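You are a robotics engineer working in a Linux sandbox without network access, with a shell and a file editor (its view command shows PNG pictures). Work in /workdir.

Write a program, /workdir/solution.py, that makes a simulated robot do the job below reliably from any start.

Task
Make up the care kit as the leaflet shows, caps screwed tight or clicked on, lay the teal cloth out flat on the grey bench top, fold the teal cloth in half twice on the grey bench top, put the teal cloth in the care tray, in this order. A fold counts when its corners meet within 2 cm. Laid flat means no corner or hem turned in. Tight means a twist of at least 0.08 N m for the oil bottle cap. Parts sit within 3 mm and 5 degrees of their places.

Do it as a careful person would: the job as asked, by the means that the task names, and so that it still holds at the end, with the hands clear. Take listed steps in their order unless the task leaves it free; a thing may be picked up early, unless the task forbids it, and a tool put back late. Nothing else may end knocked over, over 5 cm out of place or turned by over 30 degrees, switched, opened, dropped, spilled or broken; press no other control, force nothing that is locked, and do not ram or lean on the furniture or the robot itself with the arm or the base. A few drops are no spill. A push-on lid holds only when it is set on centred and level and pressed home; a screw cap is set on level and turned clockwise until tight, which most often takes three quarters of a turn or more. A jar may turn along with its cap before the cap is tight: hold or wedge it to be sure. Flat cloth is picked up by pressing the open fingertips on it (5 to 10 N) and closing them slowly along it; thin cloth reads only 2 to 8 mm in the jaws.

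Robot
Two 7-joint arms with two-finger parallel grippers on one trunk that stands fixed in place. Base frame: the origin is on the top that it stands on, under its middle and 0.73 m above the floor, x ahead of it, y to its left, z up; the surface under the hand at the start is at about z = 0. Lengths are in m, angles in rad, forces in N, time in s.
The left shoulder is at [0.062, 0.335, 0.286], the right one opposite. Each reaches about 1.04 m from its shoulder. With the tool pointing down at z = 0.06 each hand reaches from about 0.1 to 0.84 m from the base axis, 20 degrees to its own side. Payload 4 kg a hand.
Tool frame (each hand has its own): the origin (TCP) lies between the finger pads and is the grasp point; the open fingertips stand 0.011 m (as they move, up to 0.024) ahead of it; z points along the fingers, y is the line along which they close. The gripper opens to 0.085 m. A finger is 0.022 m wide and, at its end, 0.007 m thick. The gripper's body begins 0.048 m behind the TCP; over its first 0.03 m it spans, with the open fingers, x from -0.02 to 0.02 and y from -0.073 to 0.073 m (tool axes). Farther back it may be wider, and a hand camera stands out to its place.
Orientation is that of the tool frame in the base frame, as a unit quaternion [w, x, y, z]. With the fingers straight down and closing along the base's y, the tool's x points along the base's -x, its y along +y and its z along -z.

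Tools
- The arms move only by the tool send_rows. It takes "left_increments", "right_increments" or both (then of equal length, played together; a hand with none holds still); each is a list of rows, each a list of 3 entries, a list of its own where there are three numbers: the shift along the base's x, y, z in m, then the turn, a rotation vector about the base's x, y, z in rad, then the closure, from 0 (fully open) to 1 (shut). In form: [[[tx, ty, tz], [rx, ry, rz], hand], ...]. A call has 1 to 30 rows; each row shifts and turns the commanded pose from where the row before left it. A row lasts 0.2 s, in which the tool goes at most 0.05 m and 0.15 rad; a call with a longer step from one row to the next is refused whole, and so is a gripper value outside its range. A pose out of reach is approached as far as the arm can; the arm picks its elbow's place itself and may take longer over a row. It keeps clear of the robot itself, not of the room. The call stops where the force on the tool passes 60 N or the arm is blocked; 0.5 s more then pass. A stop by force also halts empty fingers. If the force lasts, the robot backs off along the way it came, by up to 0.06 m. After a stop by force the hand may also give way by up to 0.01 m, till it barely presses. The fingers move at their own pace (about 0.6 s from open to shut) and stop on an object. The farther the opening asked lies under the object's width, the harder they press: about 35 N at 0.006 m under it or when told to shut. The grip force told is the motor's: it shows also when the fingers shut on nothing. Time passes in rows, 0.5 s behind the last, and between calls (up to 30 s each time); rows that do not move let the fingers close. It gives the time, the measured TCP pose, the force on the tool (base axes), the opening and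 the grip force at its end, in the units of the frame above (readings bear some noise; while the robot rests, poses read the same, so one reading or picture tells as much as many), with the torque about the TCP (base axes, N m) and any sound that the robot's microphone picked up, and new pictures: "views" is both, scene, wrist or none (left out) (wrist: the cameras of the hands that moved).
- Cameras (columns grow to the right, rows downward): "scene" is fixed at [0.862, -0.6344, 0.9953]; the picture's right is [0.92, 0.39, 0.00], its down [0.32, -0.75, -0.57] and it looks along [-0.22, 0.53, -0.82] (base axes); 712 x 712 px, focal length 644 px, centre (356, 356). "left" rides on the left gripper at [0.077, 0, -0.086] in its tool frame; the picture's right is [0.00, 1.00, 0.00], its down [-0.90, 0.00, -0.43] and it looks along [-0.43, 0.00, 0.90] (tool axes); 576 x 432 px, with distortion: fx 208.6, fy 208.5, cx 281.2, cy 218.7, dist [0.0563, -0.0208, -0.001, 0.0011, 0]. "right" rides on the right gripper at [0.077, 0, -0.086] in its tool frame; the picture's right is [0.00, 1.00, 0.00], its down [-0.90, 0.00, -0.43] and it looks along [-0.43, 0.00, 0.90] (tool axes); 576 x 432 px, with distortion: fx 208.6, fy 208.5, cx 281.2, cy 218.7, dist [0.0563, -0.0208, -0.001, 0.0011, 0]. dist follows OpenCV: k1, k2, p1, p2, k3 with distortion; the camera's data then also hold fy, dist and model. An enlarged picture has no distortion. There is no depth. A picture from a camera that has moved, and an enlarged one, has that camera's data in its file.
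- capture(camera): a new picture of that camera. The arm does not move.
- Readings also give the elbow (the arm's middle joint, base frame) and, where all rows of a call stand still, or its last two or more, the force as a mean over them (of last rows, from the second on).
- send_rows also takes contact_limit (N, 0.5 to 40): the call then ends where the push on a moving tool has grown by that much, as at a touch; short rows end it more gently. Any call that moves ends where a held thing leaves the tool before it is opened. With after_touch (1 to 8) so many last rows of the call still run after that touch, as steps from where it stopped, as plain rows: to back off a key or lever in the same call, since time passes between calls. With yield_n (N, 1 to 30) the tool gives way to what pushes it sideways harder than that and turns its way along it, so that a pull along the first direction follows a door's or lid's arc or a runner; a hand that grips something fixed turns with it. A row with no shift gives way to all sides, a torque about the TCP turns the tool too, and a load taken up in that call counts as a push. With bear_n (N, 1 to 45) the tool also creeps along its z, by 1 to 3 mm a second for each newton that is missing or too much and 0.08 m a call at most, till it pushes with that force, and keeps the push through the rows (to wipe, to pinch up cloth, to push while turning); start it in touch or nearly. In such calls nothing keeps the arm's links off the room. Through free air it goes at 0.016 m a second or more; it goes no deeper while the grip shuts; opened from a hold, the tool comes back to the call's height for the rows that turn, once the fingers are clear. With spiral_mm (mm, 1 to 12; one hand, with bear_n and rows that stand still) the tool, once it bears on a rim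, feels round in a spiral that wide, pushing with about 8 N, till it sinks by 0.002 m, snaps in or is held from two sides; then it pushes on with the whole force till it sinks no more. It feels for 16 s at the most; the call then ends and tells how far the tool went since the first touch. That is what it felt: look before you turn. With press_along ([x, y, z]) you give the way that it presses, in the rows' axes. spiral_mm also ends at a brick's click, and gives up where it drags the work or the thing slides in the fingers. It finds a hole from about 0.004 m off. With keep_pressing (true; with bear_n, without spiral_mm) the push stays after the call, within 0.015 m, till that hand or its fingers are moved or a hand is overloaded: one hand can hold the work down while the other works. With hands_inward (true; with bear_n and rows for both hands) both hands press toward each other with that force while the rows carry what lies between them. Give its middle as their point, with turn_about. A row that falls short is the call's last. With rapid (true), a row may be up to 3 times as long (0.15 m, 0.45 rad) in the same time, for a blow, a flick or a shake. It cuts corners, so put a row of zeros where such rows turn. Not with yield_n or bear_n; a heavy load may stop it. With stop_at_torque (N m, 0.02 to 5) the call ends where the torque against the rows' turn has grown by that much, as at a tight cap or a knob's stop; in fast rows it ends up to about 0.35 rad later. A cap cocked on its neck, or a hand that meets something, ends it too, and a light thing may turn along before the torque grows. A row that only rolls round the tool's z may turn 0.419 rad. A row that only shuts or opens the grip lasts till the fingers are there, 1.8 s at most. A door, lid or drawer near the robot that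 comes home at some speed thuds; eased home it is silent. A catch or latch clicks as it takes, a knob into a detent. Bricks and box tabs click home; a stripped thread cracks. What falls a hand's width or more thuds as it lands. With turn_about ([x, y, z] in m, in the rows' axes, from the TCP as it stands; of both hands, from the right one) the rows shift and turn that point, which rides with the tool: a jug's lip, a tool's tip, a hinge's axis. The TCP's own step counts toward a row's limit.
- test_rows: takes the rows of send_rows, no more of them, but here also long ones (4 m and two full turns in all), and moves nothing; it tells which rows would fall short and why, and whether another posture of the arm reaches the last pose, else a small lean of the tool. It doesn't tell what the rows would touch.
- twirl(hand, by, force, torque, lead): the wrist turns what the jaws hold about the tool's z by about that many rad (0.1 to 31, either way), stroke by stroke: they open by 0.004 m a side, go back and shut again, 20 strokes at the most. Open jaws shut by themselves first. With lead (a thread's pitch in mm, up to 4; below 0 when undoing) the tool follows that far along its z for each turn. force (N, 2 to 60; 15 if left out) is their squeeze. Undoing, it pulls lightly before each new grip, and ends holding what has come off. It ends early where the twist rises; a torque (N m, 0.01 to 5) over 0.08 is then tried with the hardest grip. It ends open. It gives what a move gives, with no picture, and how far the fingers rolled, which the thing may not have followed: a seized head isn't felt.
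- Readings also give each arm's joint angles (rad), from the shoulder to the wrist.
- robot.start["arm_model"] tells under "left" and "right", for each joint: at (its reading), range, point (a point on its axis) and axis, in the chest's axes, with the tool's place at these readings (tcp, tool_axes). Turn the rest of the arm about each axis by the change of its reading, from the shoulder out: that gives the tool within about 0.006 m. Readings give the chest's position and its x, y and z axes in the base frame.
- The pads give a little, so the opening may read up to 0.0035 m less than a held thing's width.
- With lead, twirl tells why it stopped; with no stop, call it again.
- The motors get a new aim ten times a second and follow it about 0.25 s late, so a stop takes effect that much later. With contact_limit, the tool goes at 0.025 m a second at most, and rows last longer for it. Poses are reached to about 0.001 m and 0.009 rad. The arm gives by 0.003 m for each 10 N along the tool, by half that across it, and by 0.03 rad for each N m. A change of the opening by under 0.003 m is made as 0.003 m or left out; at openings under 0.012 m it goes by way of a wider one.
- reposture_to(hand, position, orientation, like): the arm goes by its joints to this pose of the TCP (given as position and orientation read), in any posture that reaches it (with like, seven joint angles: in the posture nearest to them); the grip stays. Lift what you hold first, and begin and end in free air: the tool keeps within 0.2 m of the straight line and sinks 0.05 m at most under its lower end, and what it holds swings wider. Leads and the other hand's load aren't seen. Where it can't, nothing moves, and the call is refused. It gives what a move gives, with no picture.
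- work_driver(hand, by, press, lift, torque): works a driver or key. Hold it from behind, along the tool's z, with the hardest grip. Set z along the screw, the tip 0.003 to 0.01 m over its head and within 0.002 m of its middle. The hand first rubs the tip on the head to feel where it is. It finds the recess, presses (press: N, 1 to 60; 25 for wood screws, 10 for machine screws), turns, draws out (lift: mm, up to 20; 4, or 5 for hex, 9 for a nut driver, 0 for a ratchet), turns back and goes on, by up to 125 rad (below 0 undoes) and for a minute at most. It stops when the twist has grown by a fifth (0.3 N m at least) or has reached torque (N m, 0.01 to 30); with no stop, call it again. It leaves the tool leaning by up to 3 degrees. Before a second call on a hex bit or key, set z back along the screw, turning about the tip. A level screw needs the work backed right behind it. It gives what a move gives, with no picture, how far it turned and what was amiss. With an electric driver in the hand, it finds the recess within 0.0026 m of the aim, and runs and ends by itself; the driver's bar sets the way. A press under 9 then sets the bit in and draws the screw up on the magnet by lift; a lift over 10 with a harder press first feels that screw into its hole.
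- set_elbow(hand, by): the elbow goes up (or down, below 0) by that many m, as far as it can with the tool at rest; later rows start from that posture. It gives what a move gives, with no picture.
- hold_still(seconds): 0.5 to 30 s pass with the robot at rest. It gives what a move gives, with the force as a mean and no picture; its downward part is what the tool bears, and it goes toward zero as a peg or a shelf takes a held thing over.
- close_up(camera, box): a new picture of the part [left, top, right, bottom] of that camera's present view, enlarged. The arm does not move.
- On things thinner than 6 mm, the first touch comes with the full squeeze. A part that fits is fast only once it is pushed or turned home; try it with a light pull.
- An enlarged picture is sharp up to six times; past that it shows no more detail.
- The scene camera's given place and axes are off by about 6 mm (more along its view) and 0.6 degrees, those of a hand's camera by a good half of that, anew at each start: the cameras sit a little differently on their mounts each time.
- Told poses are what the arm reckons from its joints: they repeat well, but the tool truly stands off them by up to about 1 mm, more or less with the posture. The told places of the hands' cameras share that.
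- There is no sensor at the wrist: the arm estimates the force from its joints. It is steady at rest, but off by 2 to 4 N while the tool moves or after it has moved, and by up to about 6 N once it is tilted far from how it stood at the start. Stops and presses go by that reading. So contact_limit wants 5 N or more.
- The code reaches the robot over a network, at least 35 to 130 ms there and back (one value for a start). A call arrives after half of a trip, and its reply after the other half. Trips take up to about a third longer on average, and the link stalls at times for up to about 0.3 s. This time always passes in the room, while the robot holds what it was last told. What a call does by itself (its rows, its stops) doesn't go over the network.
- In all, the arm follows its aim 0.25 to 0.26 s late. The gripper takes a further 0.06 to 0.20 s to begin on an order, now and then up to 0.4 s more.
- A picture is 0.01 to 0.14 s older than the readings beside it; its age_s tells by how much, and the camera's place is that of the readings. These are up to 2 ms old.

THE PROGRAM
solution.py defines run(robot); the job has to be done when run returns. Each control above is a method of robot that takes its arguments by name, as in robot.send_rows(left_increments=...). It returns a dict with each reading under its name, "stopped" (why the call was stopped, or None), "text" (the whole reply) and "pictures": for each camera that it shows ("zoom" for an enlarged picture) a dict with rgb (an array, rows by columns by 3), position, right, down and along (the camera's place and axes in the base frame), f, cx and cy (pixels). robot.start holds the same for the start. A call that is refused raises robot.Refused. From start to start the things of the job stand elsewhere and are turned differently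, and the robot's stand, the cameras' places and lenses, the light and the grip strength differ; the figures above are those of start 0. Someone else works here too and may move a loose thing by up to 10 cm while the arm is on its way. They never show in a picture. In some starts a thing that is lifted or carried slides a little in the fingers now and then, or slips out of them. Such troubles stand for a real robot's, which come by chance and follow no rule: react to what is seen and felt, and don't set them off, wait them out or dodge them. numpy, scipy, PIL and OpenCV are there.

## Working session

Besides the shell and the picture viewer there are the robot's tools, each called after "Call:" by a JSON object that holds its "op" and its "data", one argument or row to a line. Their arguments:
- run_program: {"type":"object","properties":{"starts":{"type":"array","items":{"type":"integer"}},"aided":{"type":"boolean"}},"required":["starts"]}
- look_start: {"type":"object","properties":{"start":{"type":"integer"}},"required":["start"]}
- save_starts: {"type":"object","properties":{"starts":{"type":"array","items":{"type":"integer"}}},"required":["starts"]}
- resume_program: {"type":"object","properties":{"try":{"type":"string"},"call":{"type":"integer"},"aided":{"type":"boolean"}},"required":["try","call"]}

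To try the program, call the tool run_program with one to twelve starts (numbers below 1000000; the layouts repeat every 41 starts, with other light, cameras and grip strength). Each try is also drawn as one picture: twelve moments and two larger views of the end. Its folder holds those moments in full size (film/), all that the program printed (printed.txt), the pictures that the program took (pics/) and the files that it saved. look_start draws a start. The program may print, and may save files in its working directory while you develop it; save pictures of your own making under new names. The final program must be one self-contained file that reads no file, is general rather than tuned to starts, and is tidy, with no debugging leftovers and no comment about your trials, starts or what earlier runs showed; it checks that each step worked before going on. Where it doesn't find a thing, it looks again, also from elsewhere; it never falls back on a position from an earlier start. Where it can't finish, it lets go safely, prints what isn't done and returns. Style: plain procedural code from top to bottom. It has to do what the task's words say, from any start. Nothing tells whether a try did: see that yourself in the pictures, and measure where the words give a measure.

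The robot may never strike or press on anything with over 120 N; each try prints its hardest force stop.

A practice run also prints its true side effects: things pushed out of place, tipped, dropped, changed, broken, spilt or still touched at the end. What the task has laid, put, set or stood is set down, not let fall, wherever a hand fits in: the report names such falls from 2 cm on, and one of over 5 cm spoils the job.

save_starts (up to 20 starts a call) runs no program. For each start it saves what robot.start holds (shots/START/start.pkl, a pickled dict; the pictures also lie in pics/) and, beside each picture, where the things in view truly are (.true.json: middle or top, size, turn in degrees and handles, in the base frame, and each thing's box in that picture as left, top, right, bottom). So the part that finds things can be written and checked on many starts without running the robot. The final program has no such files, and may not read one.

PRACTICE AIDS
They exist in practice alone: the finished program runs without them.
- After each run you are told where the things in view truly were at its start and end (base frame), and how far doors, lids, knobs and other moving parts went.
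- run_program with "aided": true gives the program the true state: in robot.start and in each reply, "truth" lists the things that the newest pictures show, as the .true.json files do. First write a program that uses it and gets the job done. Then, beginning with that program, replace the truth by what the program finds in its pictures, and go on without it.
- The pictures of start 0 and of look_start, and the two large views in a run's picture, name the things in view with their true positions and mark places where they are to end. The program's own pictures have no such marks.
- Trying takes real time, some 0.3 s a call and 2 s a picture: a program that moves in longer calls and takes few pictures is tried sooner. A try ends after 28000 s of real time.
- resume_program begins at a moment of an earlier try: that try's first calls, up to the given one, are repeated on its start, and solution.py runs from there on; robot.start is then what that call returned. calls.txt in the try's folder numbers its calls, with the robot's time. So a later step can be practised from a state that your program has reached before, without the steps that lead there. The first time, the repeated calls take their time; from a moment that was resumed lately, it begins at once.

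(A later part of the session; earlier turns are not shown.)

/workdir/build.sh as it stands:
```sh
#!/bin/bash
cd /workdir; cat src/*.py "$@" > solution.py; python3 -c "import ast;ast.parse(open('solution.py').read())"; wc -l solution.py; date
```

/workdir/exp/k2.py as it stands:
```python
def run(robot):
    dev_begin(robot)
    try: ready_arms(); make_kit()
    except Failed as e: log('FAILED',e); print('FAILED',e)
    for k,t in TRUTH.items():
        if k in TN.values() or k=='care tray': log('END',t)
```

```bash
cd /workdir; cat src/bb_kit.py
```

```text
# ---------------------------------------------------------------- keeping clear

LOW = {OIL: 0.056, SOAP: 0.046, TIN: 0.0205, OIL_CAP: 0.003, SOAP_CAP: 0.004, LID: 0.0025}
BITE_OF = {OIL: 0.012, SOAP: 0.012, TIN: 0.007, OIL_CAP: 0.007, SOAP_CAP: 0.007, LID: 0.006}
BEARS_AT = {OIL: 0.006, SOAP: 0.006, TIN: 0.006, OIL_CAP: 0.0085, SOAP_CAP: 0.005, LID: 0.005}


def hand_points(gap):
    """Points on the fingers, the gripper's body, its camera and the wrist, in the tool's frame."""
    tip, half = reach_of_tips(gap), gap / 2
    fingers = [(x, s * (half + y), tip - back)
               for back, wide, thick in ((0, 0.011, 0.007), (0.012, 0.011, 0.012), (0.024, 0.011, 0.014), (0.036, 0.014, 0.024),
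                                         (0.048, 0.02, 0.034))
               for x in (-wide, 0, wide) for y in (0, thick) for s in (-1, 1)]
    body = [(x, y, z) for x in (-0.02, 0.02) for y in np.linspace(-0.073, 0.073, 9) for z in (-0.048, -0.075)]
    camera = block((55, 80, 102), (-17, 17), (-73, -110)), block((50, 78), (-48, -16, 16, 48), (-130, -170))
    wrist = rings((-80, 43), (-130, 47), (-190, 48), (-250, 48), (-320, 60))[::4]
    return np.vstack([fingers, body, *camera, wrist])


def off_box(points, c, R, low, high):
    q = (points - c) @ R
    out = np.maximum(vec(*low) - q, q - vec(*high))
    return np.linalg.norm(np.maximum(out, 0), axis=-1) + np.minimum(out.max(-1), 0)


def room(points, but=()):
    """The least distance from these points to anything that stands on the bench or beside it."""
    level = np.eye(3)
    boxes = [(0 * EZ, level, (0, 0.4, 0), (0.367, 0.77, 0.062)), (0 * EZ, level, (0, 0.42, 0), (0.345, 0.75, 0.13)),
             (vec(0.358, 0, 0), rot(-0.63 * EY), (-0.1, -0.11, 0), (0, 0.38, 0.34)),
             (0 * EZ, level, (0.69, 0.65, 0.28), (0.9, 0.9, 0.34))]
    if "board" in S and "board" not in but:
        boxes.append((*S["board"], (-0.125, -0.065, 0), (0.125, 0.065, 0.008)))
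    if "tray" not in but:
        boxes += [(*S["tray"], low / 1000, high / 1000) for low, high in (
            (vec(-99, 59, 0), vec(99, 135, 24.4)), (vec(-99, -135, 0), vec(99, 59, 6)), (vec(-99, -135, 0), vec(-93, 59, 30)),
            (vec(93, -135, 0), vec(99, 59, 30)), (vec(-99, -135, 0), vec(99, -129, 30)))]
    gaps = [off_box(points, *box).min() for box in boxes] + [points[..., 2].min() + 0.004 * ("bench" in but)]
    for name, (c, R) in S["things"].items():
        if name not in but:
            q, r = (points - c) @ R, RADIUS[name]
            if name != OIL:
                q = np.stack([np.hypot(q[..., 0], q[..., 1]), 0 * q[..., 0], q[..., 2]], -1)
            gaps.append(off_box(q, 0 * EZ, level, (-r, -r, 0), (r, r, HEIGHT[name])).min())
    return min(gaps)


def strain(h, p, R):
    """0 for a pose that is easy to reach, 1 at the edge of the reach."""
    span = arm_span(h, p, R)
    return max(0, (span - 0.66) / 0.055, (0.36 - span) / 0.07) ** 2


def travel(p, R, gap=None):
    """Takes the left hand to a pose by the lowest way that passes clear, going round things while it carries a part."""
    start, R0, load = S["left"]["aim"], S["left"]["aim_R"], S["held"]
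    points, stops = hand_points(max(S["left"]["gap"], gap or 0)), []
    if load:
        points = np.vstack([points, S["grip"][0] + np.vstack(PIECES[load])[::3] @ S["grip"][1].T])
        stops = [c + far * heading(a) for c, far in ((p, 0.08), ((start + p) / 2, 0.09)) for a in np.arange(8) * np.pi / 4]
        stops = [q for q in stops if 0.41 < q[0] < 0.68 and (in_compartment(q) or S["tray"][0][1] < q[1] < 0.66)]
    turning, ways = 0.3 * roll_along("left", [(p, R)])[1][0], []
    for z, stop, turn_at in itertools.product(np.arange(min(start[2], p[2]), 0.33, 0.012), [p] + stops, (1, 3)):
        high = max(z, p[2])
        corners = np.array([start, at(start, max(z, start[2])), at(stop, high if stop is p else z), at(stop, high), at(p, high), p])
        lengths = np.linalg.norm(np.diff(corners, axis=0), axis=1)
        lengths[turn_at] = max(lengths[turn_at], turning)
        ways.append((lengths @ (corners[1:, 2] + corners[:-1, 2]), corners[1:], [R0] * turn_at + [R] * (5 - turn_at)))
    for _, corners, axes in sorted(ways, key=lambda way: way[0]):
        legs = [{"left": (q, leaned("left", q, A) if q[2] > p[2] else A, gap), "speed": 0.18} for q, A in zip(corners, axes)]
        swept = rows_for(legs[:1] + [dict(leg, speed=0.08) for leg in legs[1:4]])["left"][len(rows_for(legs[:1])["left"]) - 1:]
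        if room(np.array([q + points @ A.T for q, A, _ in swept]), [load]) > 0.011:
            break
    trace("WAY", corners[:4])
    return done(move(*[part for leg in legs for part in (leg, {})][:-1]))


# ---------------------------------------------------------------- looking for the parts

def look_round(h, centre, stations, radius):
    """Pictures of a spot from places round it, taken in the order that suits the wrist."""
    if abs(wrap(yaw_of(S[h]["R"]) - stations[-1][3])) < abs(wrap(yaw_of(S[h]["R"]) - stations[0][3])):
        stations = stations[::-1]
    views = []
    if S[h]["p"][2] < 0.2:
        go(h, at(S[h]["p"], 0.22), down(yaw_of(S[h]["R"])) if S[h]["p"][2] > 0.12 else None)
    for x, y, z, yaw in stations:
        p = hand_for_eye(h, centre + vec(x, y, z), down(yaw))
        go(h, p, leaned(h, p, down(yaw)), None if S["held"] else OPEN)
        views.append(snap(h, centre, radius, 0.0))
    return views


def look_over_goods(shift):
    stations = ((-0.1, 0, 0.4, 0), (-0.02, 0.15, 0.4, -np.pi / 2), (0.07, 0, 0.4, -np.pi), (-0.02, -0.16, 0.4, -1.5 * np.pi))
    return look_round("left", GOODS + shift * EY, stations, 0.28)


def calibrate_left():
    """Finds the tray, and from its edges as seen from far and near the camera's true place on the hand."""
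    for shift in (0, -0.16, 0.08):
        views = look_over_goods(shift)
        set_white(views)
        if find_tray(views, np.zeros(6)):
            near = [(*(0.04 * heading(yaw))[:2], 0.22, yaw) for yaw in (-0.25 * np.pi, -0.75 * np.pi, -1.25 * np.pi)]
            views += look_round("left", S["tray"][0], near, 0.18)
            if keep_tray(*fit_tray(*S["tray"], views, S["left"]["mount"])):
                return
    raise Failed("the tray was not found")


def off_seat(name):
    """How far a part is beside its place, how far above it, and how far it leans."""
    c, R = S["things"][name]
    off = middle_of(name, c, R) - middle_of(name, *seat_of(name))
    return norm(off[:2]), off[2], np.arccos(min(R[2, 2], 1))


def is_home(name):
    beside, above, lean = off_seat(name)
    return beside < 0.003 and abs(above) < 0.002 and lean < 0.08 + 0.06 * (name in CLOSES)


def survey():
    """Finds the tray, the board and the parts anew, and looks again from elsewhere while something is missing."""
    missing = ["tray"]
    for shift in (0, 0.08, -0.16, -0.4):
        views = look_over_goods(shift)
        if "tray" in missing:
            if not find_tray(views):
                continue
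            board = rectangle(views, "board", 0.008)
            if board:
                S["board"] = board[0], rot(EZ * board[1])
            missing = [name for name in (LID, OIL_CAP, SOAP_CAP, OIL, TIN, SOAP) if name != S["held"]]
        for name in missing:
            capped = any(CLOSES.get(cap) == name and off_seat(cap)[0] < 0.015 for cap in S["things"])
            if not (capped and name in S["placed"]):
                find_part(name, views)
        missing = [name for name in missing if name not in S["things"]]
        if not missing:
            break
    trace("survey")
    if missing:
        raise Failed("not found: " + ", ".join(missing))
    S["placed"] = [name for name in S["placed"] if is_home(name)]


def follow(name):
    """Looks whether a loose part is still where it was, and takes its place anew from close by."""
    c, R = S["things"][name]
    v = snap("left", middle_of(name, c, R), 0.5 * np.hypot(HEIGHT[name], 2 * RADIUS[name]) + 0.012)
    upright = R[2, 2] > 0.9999
    loose = (0.004, 0.004, 1e-4, 1e-3, 1e-3, 0.1) if upright else (0.001, 0.001, 0.001, 0.01, 0.01, 0.02)
    c1, R1, merit = fit_part(name, c, R, [v], (0.004, 0.003, 0.002, 0.001, 0.001), loose)
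    trace("FOLLOW", name, merit, 1000 * (c1 - c), np.degrees(rotvec(R1 @ R.T)))
    S["things"][name] = c1, R1
    return merit > 0.7


# ---------------------------------------------------------------- making up the kit

def grasp_on(name, side, lean, low, short):
    """The tool's pose in a part's own frame."""
    R = down(side, lean)
    hold = low + BITE_OF[name] * np.cos(lean) + 0.011 * abs(np.sin(lean))
    bite = BITE_OF[name]
    if abs(lean) > 1:
        hold, bite = (low - 0.008 if name in (OIL, SOAP) else HEIGHT[name] / 2), 0.007
    return hold * EZ - (reach_of_tips(2 * RADIUS[name]) - bite + short) * R[:, 2], R


def tool_for(c, R):
    """The tool's pose that brings the part in the hand to the pose c, R."""
    axes = R @ S["grip"][1].T
    return c - axes @ S["grip"][0], axes


def ways_to_set(name, grasp, aside, before=()):
    """Poses for a part held in this grasp, on its seat or aside in the tray's compartment, the easiest first."""
    points, ways = grasp[0] + hand_points(2 * RADIUS[name] + 0.008) @ grasp[1].T, []
    stance = np.eye(3)
    if aside and grasp[1][2, 2] > -0.6:
        up = -unit(grasp[1][:, 2] * (1, 1, 0))
        stance = np.array([-EZ, np.cross(up, -EZ), up])
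    for yaw in np.arange(0, 2 * np.pi, np.pi / 2 if name == OIL and not aside else np.pi / 12):
        c, R = seat_of(name)[0], S["tray"][1] @ rot(EZ * yaw) @ stance
        if aside:
            c = S["tray"][0] + S["tray"][1] @ vec(0, -0.04, 0.006) - at(R[:, 2], 0) * HEIGHT[name] / 2
            c = c + EZ * RADIUS[name] * (R[2, 2] < 0.5)
        p, axes = c + R @ grasp[0], R @ grasp[1]
        clear = room(c + points @ R.T, (name, "tray", CLOSES.get(name)))
        most, turns = roll_along("left", [*before, (p, axes)])
        cost = 3 * strain("left", p + 0.035 * EZ, axes) + 300 * max(0, 0.012 - clear) + 0.06 * sum(turns) + 2 * max(0, most - 2.6)
        if aside:
            cost += 2 + (R[2, 2] < 0.5) * (5 + 3 * strain("left", c + 0.04 * (EZ + R[:, 2]), frame(-R[:, 2] - EZ, np.cross(R[:, 2], EZ))))
        elif name in CLOSES:
            cost += 0.5 * (axes[:, 1] @ S["tray"][1][:, 0]) ** 2 + 20 * max(0, 0.9 + axes[2, 2])
        else:
            cost += 0.9 * min(1, 3 * abs(np.sin(yaw) if name == OIL else wrap(yaw)))
        ways.append((cost, c, R))
    return sorted(ways, key=lambda way: way[0])


def ways_to_take(name):
    """Grasps that keep clear of all else, each with its cost and the opening to come in with."""
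    c, R = S["things"][name]
    width, ways = 2 * RADIUS[name], []
    mine = [name, CLOSES.get(name)] if off_seat(name)[0] < 0.02 else [name]
    sides = np.arange(4) * np.pi / 2 if name == OIL else bearing(np.cross(R[2], EZ)) + np.arange(24) * np.pi / 12
    lows = (LOW[name], LOW[name] - 0.02) if name in (OIL, SOAP) else (LOW[name],)
    leans = np.radians([0, 12, -12, 24, -24, 36, -36, 48, -48, 90, -90, 132, -132])
    for lean, side, low in itertools.product(leans, sides, lows):
        axes = R @ down(side, lean)
        tilt = np.arccos(min(-axes[2, 2], 1))
        if tilt > 0.96 or (low < LOW[name] and abs(lean) < 0.8):
            continue
        for short, slack in ((0, 0.02), (0, 0.009), (0.003, 0.02), (0.003, 0.009)):
            grasp = grasp_on(name, side, lean, low, short)
            p = c + R @ grasp[0]
            points = p + np.vstack([hand_points(width + slack), hand_points(width)[:60]]) @ axes.T
            clear = min(room(points, (*mine, "bench", "board")), room(points - 0.04 * axes[:, 2], mine), room(points, mine) + 0.004)
            if clear > 0.001:
                cost = min(lean ** 2 + 1.2 * abs(lean), 1.7) + 0.7 * tilt ** 2 + 0.7 * axes[2, 1] ** 2 + 150 * short + 20 * (LOW[name] - low)
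                cost += 3 * strain("left", p - 0.06 * axes[:, 2], axes) + 500 * max(0, 0.006 - clear) + 20 * max(0, 0.02 - clear)
                ways.append((cost + 20 * (0.02 - slack), grasp, width + slack))
            if clear > 0.005:
                break
    return sorted(ways, key=lambda way: way[0])


def plan_grasp(name):
    """The grasp and opening that suit both taking a part and setting it down; and whether it has to go aside first."""
    c, R = S["things"][name]
    plans = []
    for cost, grasp, gap in ways_to_take(name):
        if len(plans) > 8 and cost > min(plan[0] for plan in plans):
            break
        pose = c + R @ grasp[0], R @ grasp[1]
        for aside in (False, True) if grasp[1][2, 2] < -0.6 else (True,):
            futile = aside and in_compartment(c) and abs(R[2, 2] - (grasp[1][2, 2] < -0.6)) < 0.05
            plans.append((cost + 4 * futile + ways_to_set(name, grasp, aside, [pose])[0][0], grasp, gap, aside, pose))
    for cost, grasp, gap, aside, (p, axes) in sorted(plans, key=lambda plan: plan[0])[:8]:
        if reachable({"left": (p - 0.06 * axes[:, 2], axes)}, {"left": (p,)}):
            trace("PLAN", name, cost, np.degrees(np.arccos(-grasp[1][2, 2])), gap, aside, axes[:, 2], np.degrees(yaw_of(axes)))
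            return grasp, gap, aside
    raise Failed("there is no way to take the " + name)


def holding(name):
    return abs(S["left"]["gap"] - 2 * RADIUS[name] + 0.002) < 0.005


def let_go(name, by=0.075):
    """Opens the left hand a little and draws it back along its fingers."""
    go("left", gap=2 * RADIUS[name] + 0.01)
    go("left", S["left"]["p"] - by * S["left"]["R"][:, 2], speed=0.15)
    S["held"] = None


def take(name, grasp, gap):
    depth = ((np.vstack(PIECES[name]) - grasp[0]) @ -grasp[1][:, 2]).max()
    for back in (depth + 0.085, depth + 0.04, 0):
        c, R = S["things"][name]
        axes = R @ grasp[1]
        p = c + R @ grasp[0] - back * axes[:, 2]
        if back > depth + 0.05:
            arrived = travel(p, leaned("left", p, axes), gap)
        else:
            arrived = done(go("left", p, axes, speed=0.15 if back else 0.1))
        if not arrived or (back and not follow(name)):
            go("left", S["left"]["p"] - 0.05 * S["left"]["R"][:, 2])
            return False
    go("left", gap=0.0)
    trace("GRIP", name, S["left"]["gap"], S["left"]["force"])
    if not holding(name):
        let_go(name)
        return False
    p, axes = S["left"]["p"], S["left"]["R"]
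    own = frame(axes.T @ R[:, 2] * (1, 0, 1), grasp[1][1])
    height = (p - c) @ R[:, 2]
    S["grip"] = axes.T @ (c + R[:, 2] * height - p) * (1, 0, 1) - own[:, 2] * height, own
    S["held"] = name
    del S["things"][name]
    return True


def in_hand():
    return S["left"]["p"] + S["left"]["R"] @ S["grip"][0], S["left"]["R"] @ S["grip"][1]


def check_grip(name):
    """Looks how the part sits in the fingers; only a clear slide is let change more than its sideways place."""
    c, R = in_hand()
    v = snap("left", middle_of(name, c, R), 0.5 * np.hypot(HEIGHT[name], 2 * RADIUS[name]) + 0.012)
    across = abs(R.T @ S["left"]["R"][:, 1]) * (1, 1, 0)
    fine = (0.003, 0.002, 0.001, 0.0007)
    near = fit_part(name, c, R, [v], (0.004, *fine), (0.003, 0.003, 0.0003, 1e-5, 1e-5, 0.005))
    loose = (*(0.008 - 0.006 * across), *(0.005 + 0.15 * across))
    free = max((fit_part(name, c - drop * EZ, R, [v], (0.006, 0.004, *fine), loose) for drop in (0, 0.006, 0.012)), key=lambda t: t[2])
    shift = norm(middle_of(name, *free[:2]) - middle_of(name, *near[:2]))
    tilt = HEIGHT[name] * norm(free[1][:, 2] - R[:, 2])
    slid = free[2] > near[2] + 0.2 and max(shift, tilt) > 0.003
    trace("INHAND", name, near[2], 1000 * (near[0] - c), free[2], 1000 * (free[0] - c), np.degrees(rotvec(free[1] @ R.T)), slid)
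    c, R, _ = free if slid else near
    trace("img", "hand", drawn(v, name, c, R))
    S["grip"] = S["left"]["R"].T @ (c - S["left"]["p"]), S["left"]["R"].T @ R


def steer(c, R):
    """Brings the part in the hand to a pose, making up for what the arm falls short by."""
    p, axes = tool_for(c, R)
    left = S["left"]
    go("left", left["aim"] + p - left["p"], axes @ left["R"].T @ left["aim_R"], speed=0.1)


def best_way(name, aside):
    return ways_to_set(name, (-S["grip"][1].T @ S["grip"][0], S["grip"][1].T), aside)[0][1:]


def set_aside(name):
    """Sets the part in the hand down in the tray's compartment, from where it can be taken anew."""
    c, R = best_way(name, True)
    if travel(*tool_for(c + 0.035 * EZ, R)):
        go("left", S["left"]["aim"] - 0.045 * EZ, contact_limit=6)
    S["things"][name] = in_hand()
    let_go(name)


def push_down(force, rows=8, **options):
    """Pushes straight down with a force for a while, and eases off again."""
    move({"left": (), "rows": rows}, bear_n=force, press_along=[0, 0, -1], **options)
    go("left", S["left"]["p"] + EZ * 0.00025 * max(S["left"]["force"][2], 0))
    resync("left")


def clicked():
    return "snap" in S["heard"] or "click" in S["heard"]


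def set_in(name):
    """Carries the part in the hand to its place and lowers it till it bears; tells whether it went in."""
    own = S["tray"][1].T @ best_way(name, False)[1]
    depth = SUNK.get(name, RIM - 0.006)

    def above(height):
        return seat_of(name)[0] + EZ * (depth + height), S["tray"][1] @ own

    def went_in():
        trace("DEPTH", name, 1000 * (in_hand()[0] - seat_of(name)[0]))
        return in_hand()[0][2] - seat_of(name)[0][2] < BEARS_AT[name] or clicked()

    if not travel(*tool_for(*above(0.018))) or not holding(name):
        return False
    check_grip(name)
    S["things"][name] = in_hand()
    v = snap("left", at(seat_of(name)[0], RIM), 0.11, 0.0)
    old=S["tray"][0]
    seen = keep_tray(*fit(tray_edges, *S["tray"], [v], (0.004, 0.003, 0.002, 0.001, 0.0007), (0.005, 0.005, 0.0003, 1e-4, 1e-4, 0.03)))
    trace("MOVED", 1000*(S["tray"][0]-old))
    del S["things"][name]
    if not seen:
        survey()
        return False
    for height in (0.005, 0.003):
        steer(*above(height))
    trace("AIM", 1000 * (in_hand()[0] - above(height)[0]), np.degrees(rotvec(in_hand()[1] @ above(0)[1].T)))
    S["heard"] = ""
    go("left", S["left"]["aim"] - EZ * (depth + 0.006), contact_limit=8)
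    if holding(name) and not went_in():
        push_down(10, 2, spiral_mm=2.5)
    if holding(name) and not went_in():
        go("left", S["left"]["p"] + 0.02 * EZ, speed=0.1)
        return False
    return holding(name)


def press_home(name):
    """Presses a cap that sits on its container home with the shut fingertips."""
    top = seat_of(name)[0] + EZ * (HEIGHT[name] + reach_of_tips(0))
    if not travel(top + 0.015 * EZ, down(yaw_of(S["left"]["R"])), 0.0):
        return False
    S["heard"] = ""
    go("left", top - 0.004 * EZ, contact_limit=6)
    for force in (20, 36):
        if not clicked():
            push_down(force)
    height = S["left"]["p"][2] - top[2]
    trace("PRESS", name, clicked(), 1000 * height)
    go("left", S["left"]["p"] + 0.04 * EZ)
    return clicked() or height < 0.001


def screw_tight():
    """Takes the oil bottle's cap from straight above and turns it till the twist rises."""
    cap = middle_of(OIL_CAP, *S["things"][OIL_CAP])
    p = cap + EZ * (grasp_on(OIL_CAP, 0, 0, LOW[OIL_CAP], 0)[0][2] - HEIGHT[OIL_CAP] / 2)
    R, gap = down(yaw_of(S["left"]["R"])), 2 * RADIUS[OIL_CAP] + 0.01
    if norm(S["left"]["p"] - p) > 0.03 and not travel(p + 0.04 * EZ, R, gap):
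        return False
    go("left", p, R, gap, speed=0.1)
    to_go = 2 * np.pi * off_seat(OIL_CAP)[1] / 0.003
    for by in (float(np.clip(to_go, 1.5, 11.5)), 1.5, 1.5, 1.5, 1.5, 1.5):
        reply = note(S["robot"].twirl(hand="left", by=by, force=20, torque=0.13, lead=3))
        resync("left")
        S["left"]["grip"] = closure(S["left"]["gap"])
        trace("TWIRL", reply["fingers rolled"], reply["stopped"], S["left"]["p"])
        if reply["stopped"]:
            break
    let_go(OIL_CAP)
    return "twist" in (reply["stopped"] or "")


def put_in_place(name):
    """One go at a part; tells whether it felt as it should."""
    beside, above, lean = off_seat(name)
    if name in CLOSES and beside < 0.003 and above < BEARS_AT[name] and lean < 0.14:
        return screw_tight() if name == OIL_CAP else press_home(name)
    grasp, gap, aside = plan_grasp(name)
    if not take(name, grasp, gap):
        return False
    if aside or not any(holding(name) and set_in(name) for _ in range(3)):
        set_aside(name) if holding(name) else let_go(name)
        return False
    S["things"][name] = in_hand()
    if name == OIL_CAP:
        S["things"][name] = at(seat_of(name)[0], min(in_hand()[0][2], seat_of(name)[0][2] + 0.006)), seat_of(name)[1]
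        go("left", gap=2 * RADIUS[name] + 0.01)
        return screw_tight()
    if name in CLOSES and not clicked():
        push_down(17)
    let_go(name)
    return name not in CLOSES or clicked() or press_home(name)


def ready_arms():
    move({h: (at(S[h]["p"], 0.33), None, OPEN) for h in HANDS}, {"right": (vec(0.45, -0.22, 0.33), down(-np.pi / 2))})
    if abs(S["left"]["q"][0] - 0.5) > 0.8 or S["left"]["q"][6] > 0:
        x, y, z, w = Rotation.from_matrix(down(-np.pi)).as_quat()
        note(S["robot"].reposture_to(hand="left", position=[0.5, 0.42, 0.33], orientation=[w, x, y, z],
                                     like=[0.4, 0.4, 0.5, 1.5, -0.2, 1.3, 0.3]))
        resync("left")


def make_kit():
    """Stands the containers in their pockets and closes them; each part counts once it is both felt and seen home."""
    calibrate_left()
    for _ in range(24):
        survey()
        todo = [name for name in (TIN, OIL, SOAP, OIL_CAP, SOAP_CAP, LID) if name not in S["placed"]]
        if not todo:
            return
        if put_in_place(todo[0]):
            S["placed"].append(todo[0])
    raise Failed("not in place: " + ", ".join(todo))
```

```bash
cd /workdir; ./build.sh exp/k2.py; cat src/c_cloth.py; cat exp/c7.py
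```

```text
1535 solution.py
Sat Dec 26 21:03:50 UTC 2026


# ---------------------------------------------------------------- seeing the cloth

CLOTH = 0.293
WORK = vec(0.545, -0.11, 0)


def balanced(v):
    """The picture with its colours scaled so that the bench top is white."""
    colours = cv2.GaussianBlur(v["rgb"], (0, 0), 0.8).astype(np.float32) + 2
    flat, seen = plan_view(v, WORK, 0.3, pitch=0.005, image=colours)
    samples = flat[seen]
    samples = samples[samples[:, 1] > np.percentile(samples[:, 1], 30)]
    redness = samples[:, 0] / samples[:, 1]
    return colours / np.median(samples[redness > np.percentile(redness, 40)], 0)


def teal(v):
    r, g, b = np.moveaxis(balanced(v), -1, 0)
    return ((g - r) / (g + r) > 0.12) & (abs(g - b) / (g + b) < 0.13) & (g > 0.1)


def outline(v, z=0.003):
    """The cloth's outline, counterclockwise with a point every millimetre."""
    mask, _ = plan_view(v, WORK, 0.45, z, image=teal(v).astype(np.uint8) * 255)
    mask = cv2.morphologyEx((mask > 127).astype(np.uint8), cv2.MORPH_CLOSE, np.ones((5, 5), np.uint8))
    contours, _ = cv2.findContours(mask, cv2.RETR_EXTERNAL, cv2.CHAIN_APPROX_NONE)
    if not contours:
        return None
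    P = (max(contours, key=cv2.contourArea)[:, 0, ::-1] + 0.5) * 0.001 - 0.45 + WORK[:2]
    P = ndimage.gaussian_filter1d(P if spread(P) > 0 else P[::-1], 1.2, axis=0, mode="wrap")
    way = np.r_[0, np.cumsum(np.linalg.norm(np.roll(P, -1, 0) - P, axis=1))]
    steps = np.arange(0, way[-1], 0.001)
    S["dbg"] = v
    return np.column_stack([np.interp(steps, way[:-1], P[:, 0]), np.interp(steps, way[:-1], P[:, 1]), 0 * steps])


def spread(P):
    """The share of the open cloth's area that an outline encloses."""
    return float(np.sum(P[:, 0] * np.roll(P[:, 1], -1) - P[:, 1] * np.roll(P[:, 0], -1))) / 2 / CLOTH ** 2


def look_at_cloth(centre=WORK):
    R = down(-np.pi / 2)
    move({"right": (hand_for_eye("right", at(centre + vec(-0.02, 0.06, 0), 0.45), R), R, OPEN),
          "left": (vec(0.5, 0.3, 0.34), down(-np.pi), OPEN)})
    return outline(snap("right", centre, 0.28, 0.0))


def turning(P, reach):
    before, after = P - np.roll(P, reach, 0), np.roll(P, -reach, 0) - P
    return np.arctan2(np.cross(before, after)[:, 2], (before * after).sum(1))


def vertices(P):
    turn = turning(P, 10) + turning(P, 22)
    return np.flatnonzero((turn == ndimage.maximum_filter1d(turn, 31, mode="wrap")) & (turn > 1.1))


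def inward(P, i):
    return unit(unit(P[i - 40] - P[i]) + unit(P[(i + 40) % len(P)] - P[i]))


def corners_of(P):
    """The corners of a nearly square or oblong outline, counterclockwise."""
    u = heading(np.radians(cv2.minAreaRect((P[:, :2] * 1000).astype(np.float32))[2]))
    w = np.cross(EZ, u)
    return np.array([P[np.argmax(P @ d)] for d in (u + w, w - u, -u - w, u - w)])


def sides_of(K):
    return np.linalg.norm(np.roll(K, -1, 0) - K, axis=1)


def dent(P, K):
    """How far the outline strays from the straight sides between its corners."""
    along = (np.roll(K, -1, 0) - K) / sides_of(K)[:, None]
    return float(abs(np.cross(along[:, None], P - K[:, None])[..., 2].min(0)).max())


def lies_flat(P):
    K = corners_of(P)
    diagonals = np.linalg.norm(K[:2] - K[2:], axis=1)
    trace("FLAT", spread(P), sides_of(K), diagonals, dent(P, K))
    return sides_of(K).min() > CLOTH - 0.013 and diagonals.min() > CLOTH * 2 ** 0.5 - 0.016 and dent(P, K) < 0.009


def hems(P, trailing):
    """Pairs of the outline's vertices, the likeliest ends of a hem first."""
    found, n = [], len(P)
    for i in vertices(P):
        for j in vertices(P):
            run, length = P[(i + np.arange((j - i) % n + 1)) % n], norm(P[j] - P[i])
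            if length < 0.19 or len(run) > 420:
                continue
            u = unit(P[j] - P[i])
            w = np.cross(EZ, u)
            bulge = (run - P[i]) @ w
            angles = [np.arctan2(d @ w, d @ t) for d, t in ((P[i - 35] - P[i], u), (P[(j + 35) % n] - P[j], -u))]
            skew = [min(abs(a - np.pi / 2), 0.8) for a in angles]
            score = min(length, CLOTH) - 4 * max(0, length - CLOTH - 0.01) + 2 * bulge.min() - bulge.max()
            score -= 0.07 * min(skew) + 0.04 * max(skew)
            if trailing is not None:
                behind = (P @ trailing).max() - P[[i, j]] @ trailing
                score -= 0.4 * behind.min() + 0.1 * behind.max()
            found.append((score, i, j))
    return sorted(found, reverse=True)


# ---------------------------------------------------------------- handling the cloth

BITE = 0.046


def tips(h):
    return S[h]["p"] + reach_of_tips(S[h]["gap"]) * S[h]["R"][:, 2]


def holds(h):
    return 0.0007 < S[h]["gap"] < 0.03


def tips_at(h, p, yaw, gap=0.0, splay=None):
    """The pose with the fingertips' lowest edge at p. Near the bench both fingers stay level."""
    R = down(yaw) if splay is None else rot(splay) @ down(yaw)
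    R = leaned(h, p, R, R[:, 1] if p[2] < 0.06 else None)
    return p + EZ * 0.011 * abs(R[2, 0]) - reach_of_tips(gap) * R[:, 2], R


def pinch(grips, gap=BITE, level=0.002, force=7):
    """Presses the open fingers on the cloth and shuts them. grips: for each hand a point, a yaw and a splay."""
    poses = {h: tips_at(h, at(p, level + 0.001), yaw, gap, splay) for h, (p, yaw, splay) in grips.items()}
    if not done(move({h: (p + 0.11 * EZ, R, gap) for h, (p, R) in poses.items()}, poses)):
        return False
    move({**{h: () for h in grips}, "rows": 3}, {**{h: (None, None, 0.0) for h in grips}, "rows": 5, "ease": True},
         {"rows": 1}, bear_n=force)
    trace("GAPS", [S[h]["gap"] for h in grips])
    return all(map(holds, grips))


def unpinch(outward, gap=BITE):
    """Spreads the pinched pleats on the bench again, the outer fingers smoothing them outward, and lifts off."""
    move({**{h: () for h in outward}, "rows": 2},
         {**{h: (S[h]["p"] + d * (gap / 2 + 0.003), None, gap) for h, d in outward.items()}, "rows": 4, "ease": True},
         bear_n=5)
    move({h: (S[h]["p"] + 0.11 * EZ,) for h in outward})


def trail_out(h):
    """Lets the cloth hang from one hand and draws it out along the middle of the free bench."""
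    other = HANDS[h == "left"]
    side, yaw = SIDE_OF[h], yaw_of(S[h]["R"])
    move({other: (at(S[other]["p"], max(S[other]["p"][2], 0.2)), None, OPEN)},
         {other: (vec(0.5, WORK[1] - 0.38 * side, 0.3), down(yaw_of(S[other]["R"])))})
    move({h: (at(S[h]["p"], max(S[h]["p"][2], 0.2)),)},
         {h: tips_at(h, WORK + vec(-0.02, -0.12 * side, 0.33), yaw), "speed": 0.18},
         {h: tips_at(h, WORK + vec(-0.02, 0.17 * side, 0.02), yaw), "speed": 0.18})
    move({h: (None, None, BITE), "rows": 3}, {h: (S[h]["p"] + 0.12 * EZ,)})


def put_down():
    """Ends a lift that went wrong with the cloth on the bench and both hands empty."""
    held = [h for h in HANDS if holds(h)]
    if len(held) == 1 and tips(held[0])[2] > 0.03:
        return trail_out(held[0])
    if held:
        move({h: (at(S[h]["p"], min(0.04, S[h]["p"][2])),) for h in held})
    move({"left": (None, None, BITE), "right": (None, None, BITE), "rows": 3},
         {h: (at(S[h]["p"], max(0.15, S[h]["p"][2])),) for h in HANDS})


def abreast(middle, span, yaws, line=np.pi / 2, splay=0.0, speed=0.18):
    """A leg that ends with the hands span apart along a line, the left one ahead; yaws count from that line."""
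    leg = {"speed": speed}
    for h, side in SIDE_OF.items():
        out = side * heading(line)
        leg[h] = tips_at(h, middle + out * span / 2, yaws[h] + line, 0.0, np.cross(EZ, out) * splay)
    return leg


def pull_taut(limit):
    """Draws the hands apart till the cloth is taut; gives the span that leaves it just so."""
    for _ in range(3):
        span = norm(tips("left") - tips("right"))
        if span > limit - 0.004:
            return limit
        move({h: (S[h]["p"] + side * EY * (limit - span) / 2,) for h, side in SIDE_OF.items()}, contact_limit=5)
        if S["right"]["force"][1] - S["left"]["force"][1] > 4.5 or not all(map(holds, HANDS)):
            break
    return norm(tips("left") - tips("right")) - 0.012


def easy_yaw(h, p, closing, turn, avoid):
    """Of the two yaws that close the fingers along a line, the one that suits the wrist and the camera."""
    def cost(yaw):
        later = WORK + vec(0, 0.13 * SIDE_OF[h], 0.3)
        most, turns = roll_along(h, [(at(p, 0.03), down(yaw)), (later, down(yaw + turn))])
        return 10 * max(0, most - 2.6) + 10 * (turns[1] > 3) + 0.05 * turns[0] + max(0, -heading(yaw) @ avoid)
    return min((bearing(closing) + np.pi / 2, bearing(closing) - np.pi / 2), key=cost)


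def lift_and_lay(ends, outward, outer, limit):
    """Lifts the cloth at two points, pulls it taut and lays it down with the held edge leading."""
    if (ends[0] - ends[1]) @ vec(-0.25, 1, 0) < 0:
        ends, outward = ends[::-1], outward[::-1]
    line, span, middle = bearing(ends[0] - ends[1]), norm(ends[0] - ends[1]), (ends[0] + ends[1]) / 2
    turn = wrap(np.pi / 2 - line)
    way = EX * np.sign(outer @ heading(-turn)) if outer is not None else EX
    yaws = {h: easy_yaw(h, p, d, turn, (middle - p) / span * 6) - line for h, p, d in zip(HANDS, ends, outward)}
    if not pinch({h: (p, yaws[h] + line, None) for h, p in zip(HANDS, ends)}):
        return None
    span -= 0.01
    rise = [abreast(at(middle + t * (WORK - middle), 0.04 + 0.27 * t), span, yaws, line + t * turn, speed=0.24)
            for t in (0, 0.33, 0.67, 1)]
    if not done(move(*rise)):
        return None
    span = pull_taut(limit)
    trace("SPAN", span, way[0], S["left"]["force"], S["right"]["force"])
    first = WORK - 0.168 * way
    if not all(map(holds, HANDS)) or not done(move(abreast(at(first, 0.29), span, yaws, speed=0.12), {"rows": 4})):
        return None
    snap("scene", at(first, 0.15), 0.22)
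    path = ((0.07, 0.232, 0.24), (0.245, 0.055, 0.18), (0.285, 0.018, 0.14), (0.295, 0.004, 0.05))
    if not done(move(*[abreast(first + s * way + z * EZ, span, yaws, speed=speed) for s, z, speed in path])):
        return None
    unpinch({h: rot(EZ * turn) @ d for h, d in zip(HANDS, outward)})
    return way


def in_reach(h, p):
    return arm_span(h, p, down(0)) < 0.83 and (p[0] > 0.39 or p[1] < -0.2)


def open_cloth(P):
    """Lifts and lays the cloth by its likeliest hem till it lies flat; gives its outline then."""
    way, areas = None, [0.0, 0.0]
    for attempt in range(S.get("tries", 16)):
        if lies_flat(P):
            return P
        area = spread(P)
        stuck = area < 0.7 and area < max(areas[-2:]) + 0.02 and min(areas[-2:]) > 0
        choices = []
        if area > 0.42:
            for score, i, j in hems(P, None if way is None else -way)[:3]:
                if score > 0.12:
                    ends = [P[k] + 0.036 * inward(P, k) for k in (i, j)]
                    limit = CLOTH - 0.062 if area > 0.8 and norm(P[i] - P[j]) > CLOTH - 0.015 else 0.38
                    choices.append((ends, [-inward(P, k) for k in (i, j)], np.cross(P[j] - P[i], EZ), limit))
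        few = np.arange(0, len(P), 4)
        far = np.linalg.norm(P[few, None] - P[few], axis=2)
        i, j = few[list(np.unravel_index(np.argmax(far), far.shape))]
        if far.max() > 0.2:
            choices.append(([P[k] + 0.026 * inward(P, k) for k in (i, j)], [-inward(P, k) for k in (i, j)], None, 0.38))
        choices = [c for c in choices if all(in_reach(h, p) for h, p in zip(HANDS, sorted(c[0], key=lambda p: -p @ vec(-0.25, 1, 0))))]
        if choices and not stuck:
            show(P, choices[0][0], "hem" if choices[0][2] is not None else "ends")
            way = lift_and_lay(*choices[0])
            areas.append(area)
        else:
            k = max(vertices(P), key=lambda k: norm(P[k] - P.mean(0)) + 0.03 * np.sin(7.0 * attempt + k))
            p = P[k] + 0.03 * inward(P, k)
            h = "right" if in_reach("right", p) else "left"
            show(P, [p], "one")
            way, areas = None, [0.0, 0.0]
            if pinch({h: (p, easy_yaw(h, p, inward(P, k), 0, 0 * EX), None)}):
                trail_out(h)
        if way is None:
            put_down()
        P = look_at_cloth()
    return P if lies_flat(P) else None
def run(robot):
    dev_begin(robot); S['tries']=9
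    if robot.start['clock']>20:
        P=look_at_cloth(); K=corners_of(P); c=K.mean(0); show(P)
        u=unit(K[1]-K[0]) if sides_of(K)[0]>sides_of(K)[1] else unit(K[2]-K[1]); w=np.cross(EZ,u); w*=np.sign(w[0])
        n=0
        for gap,force,splay in ((0.05,7,0),(0.05,7,0.14),(0.05,12,0),(0.035,7,0),(0.05,4,0),(0.07,7,0.14),(0.05,12,0.14)):
            for s in (1,-1):
                n+=1
                p=c+s*w*0.045+u*0.06*(n%3-1); yaw=easy_yaw('right',p,u,0,0*EX)
                log('TEST',gap,force,splay,s)
                pinch({'right':(p,yaw,np.cross(EZ,s*w)*splay)},gap,0.004,force)
                if n%2: snap('right',tips('right'),0.04)
                unpinch({'right':0*EX},gap)
        show(look_at_cloth())
        return
    move({'left':([0.5,0.35,0.36],),'right':([0.45,-0.05,0.34],)})
    P=open_cloth(look_at_cloth(vec(0.53,0,0)))
    show(look_at_cloth(),[],'end' if P is None else 'FLAT')
```

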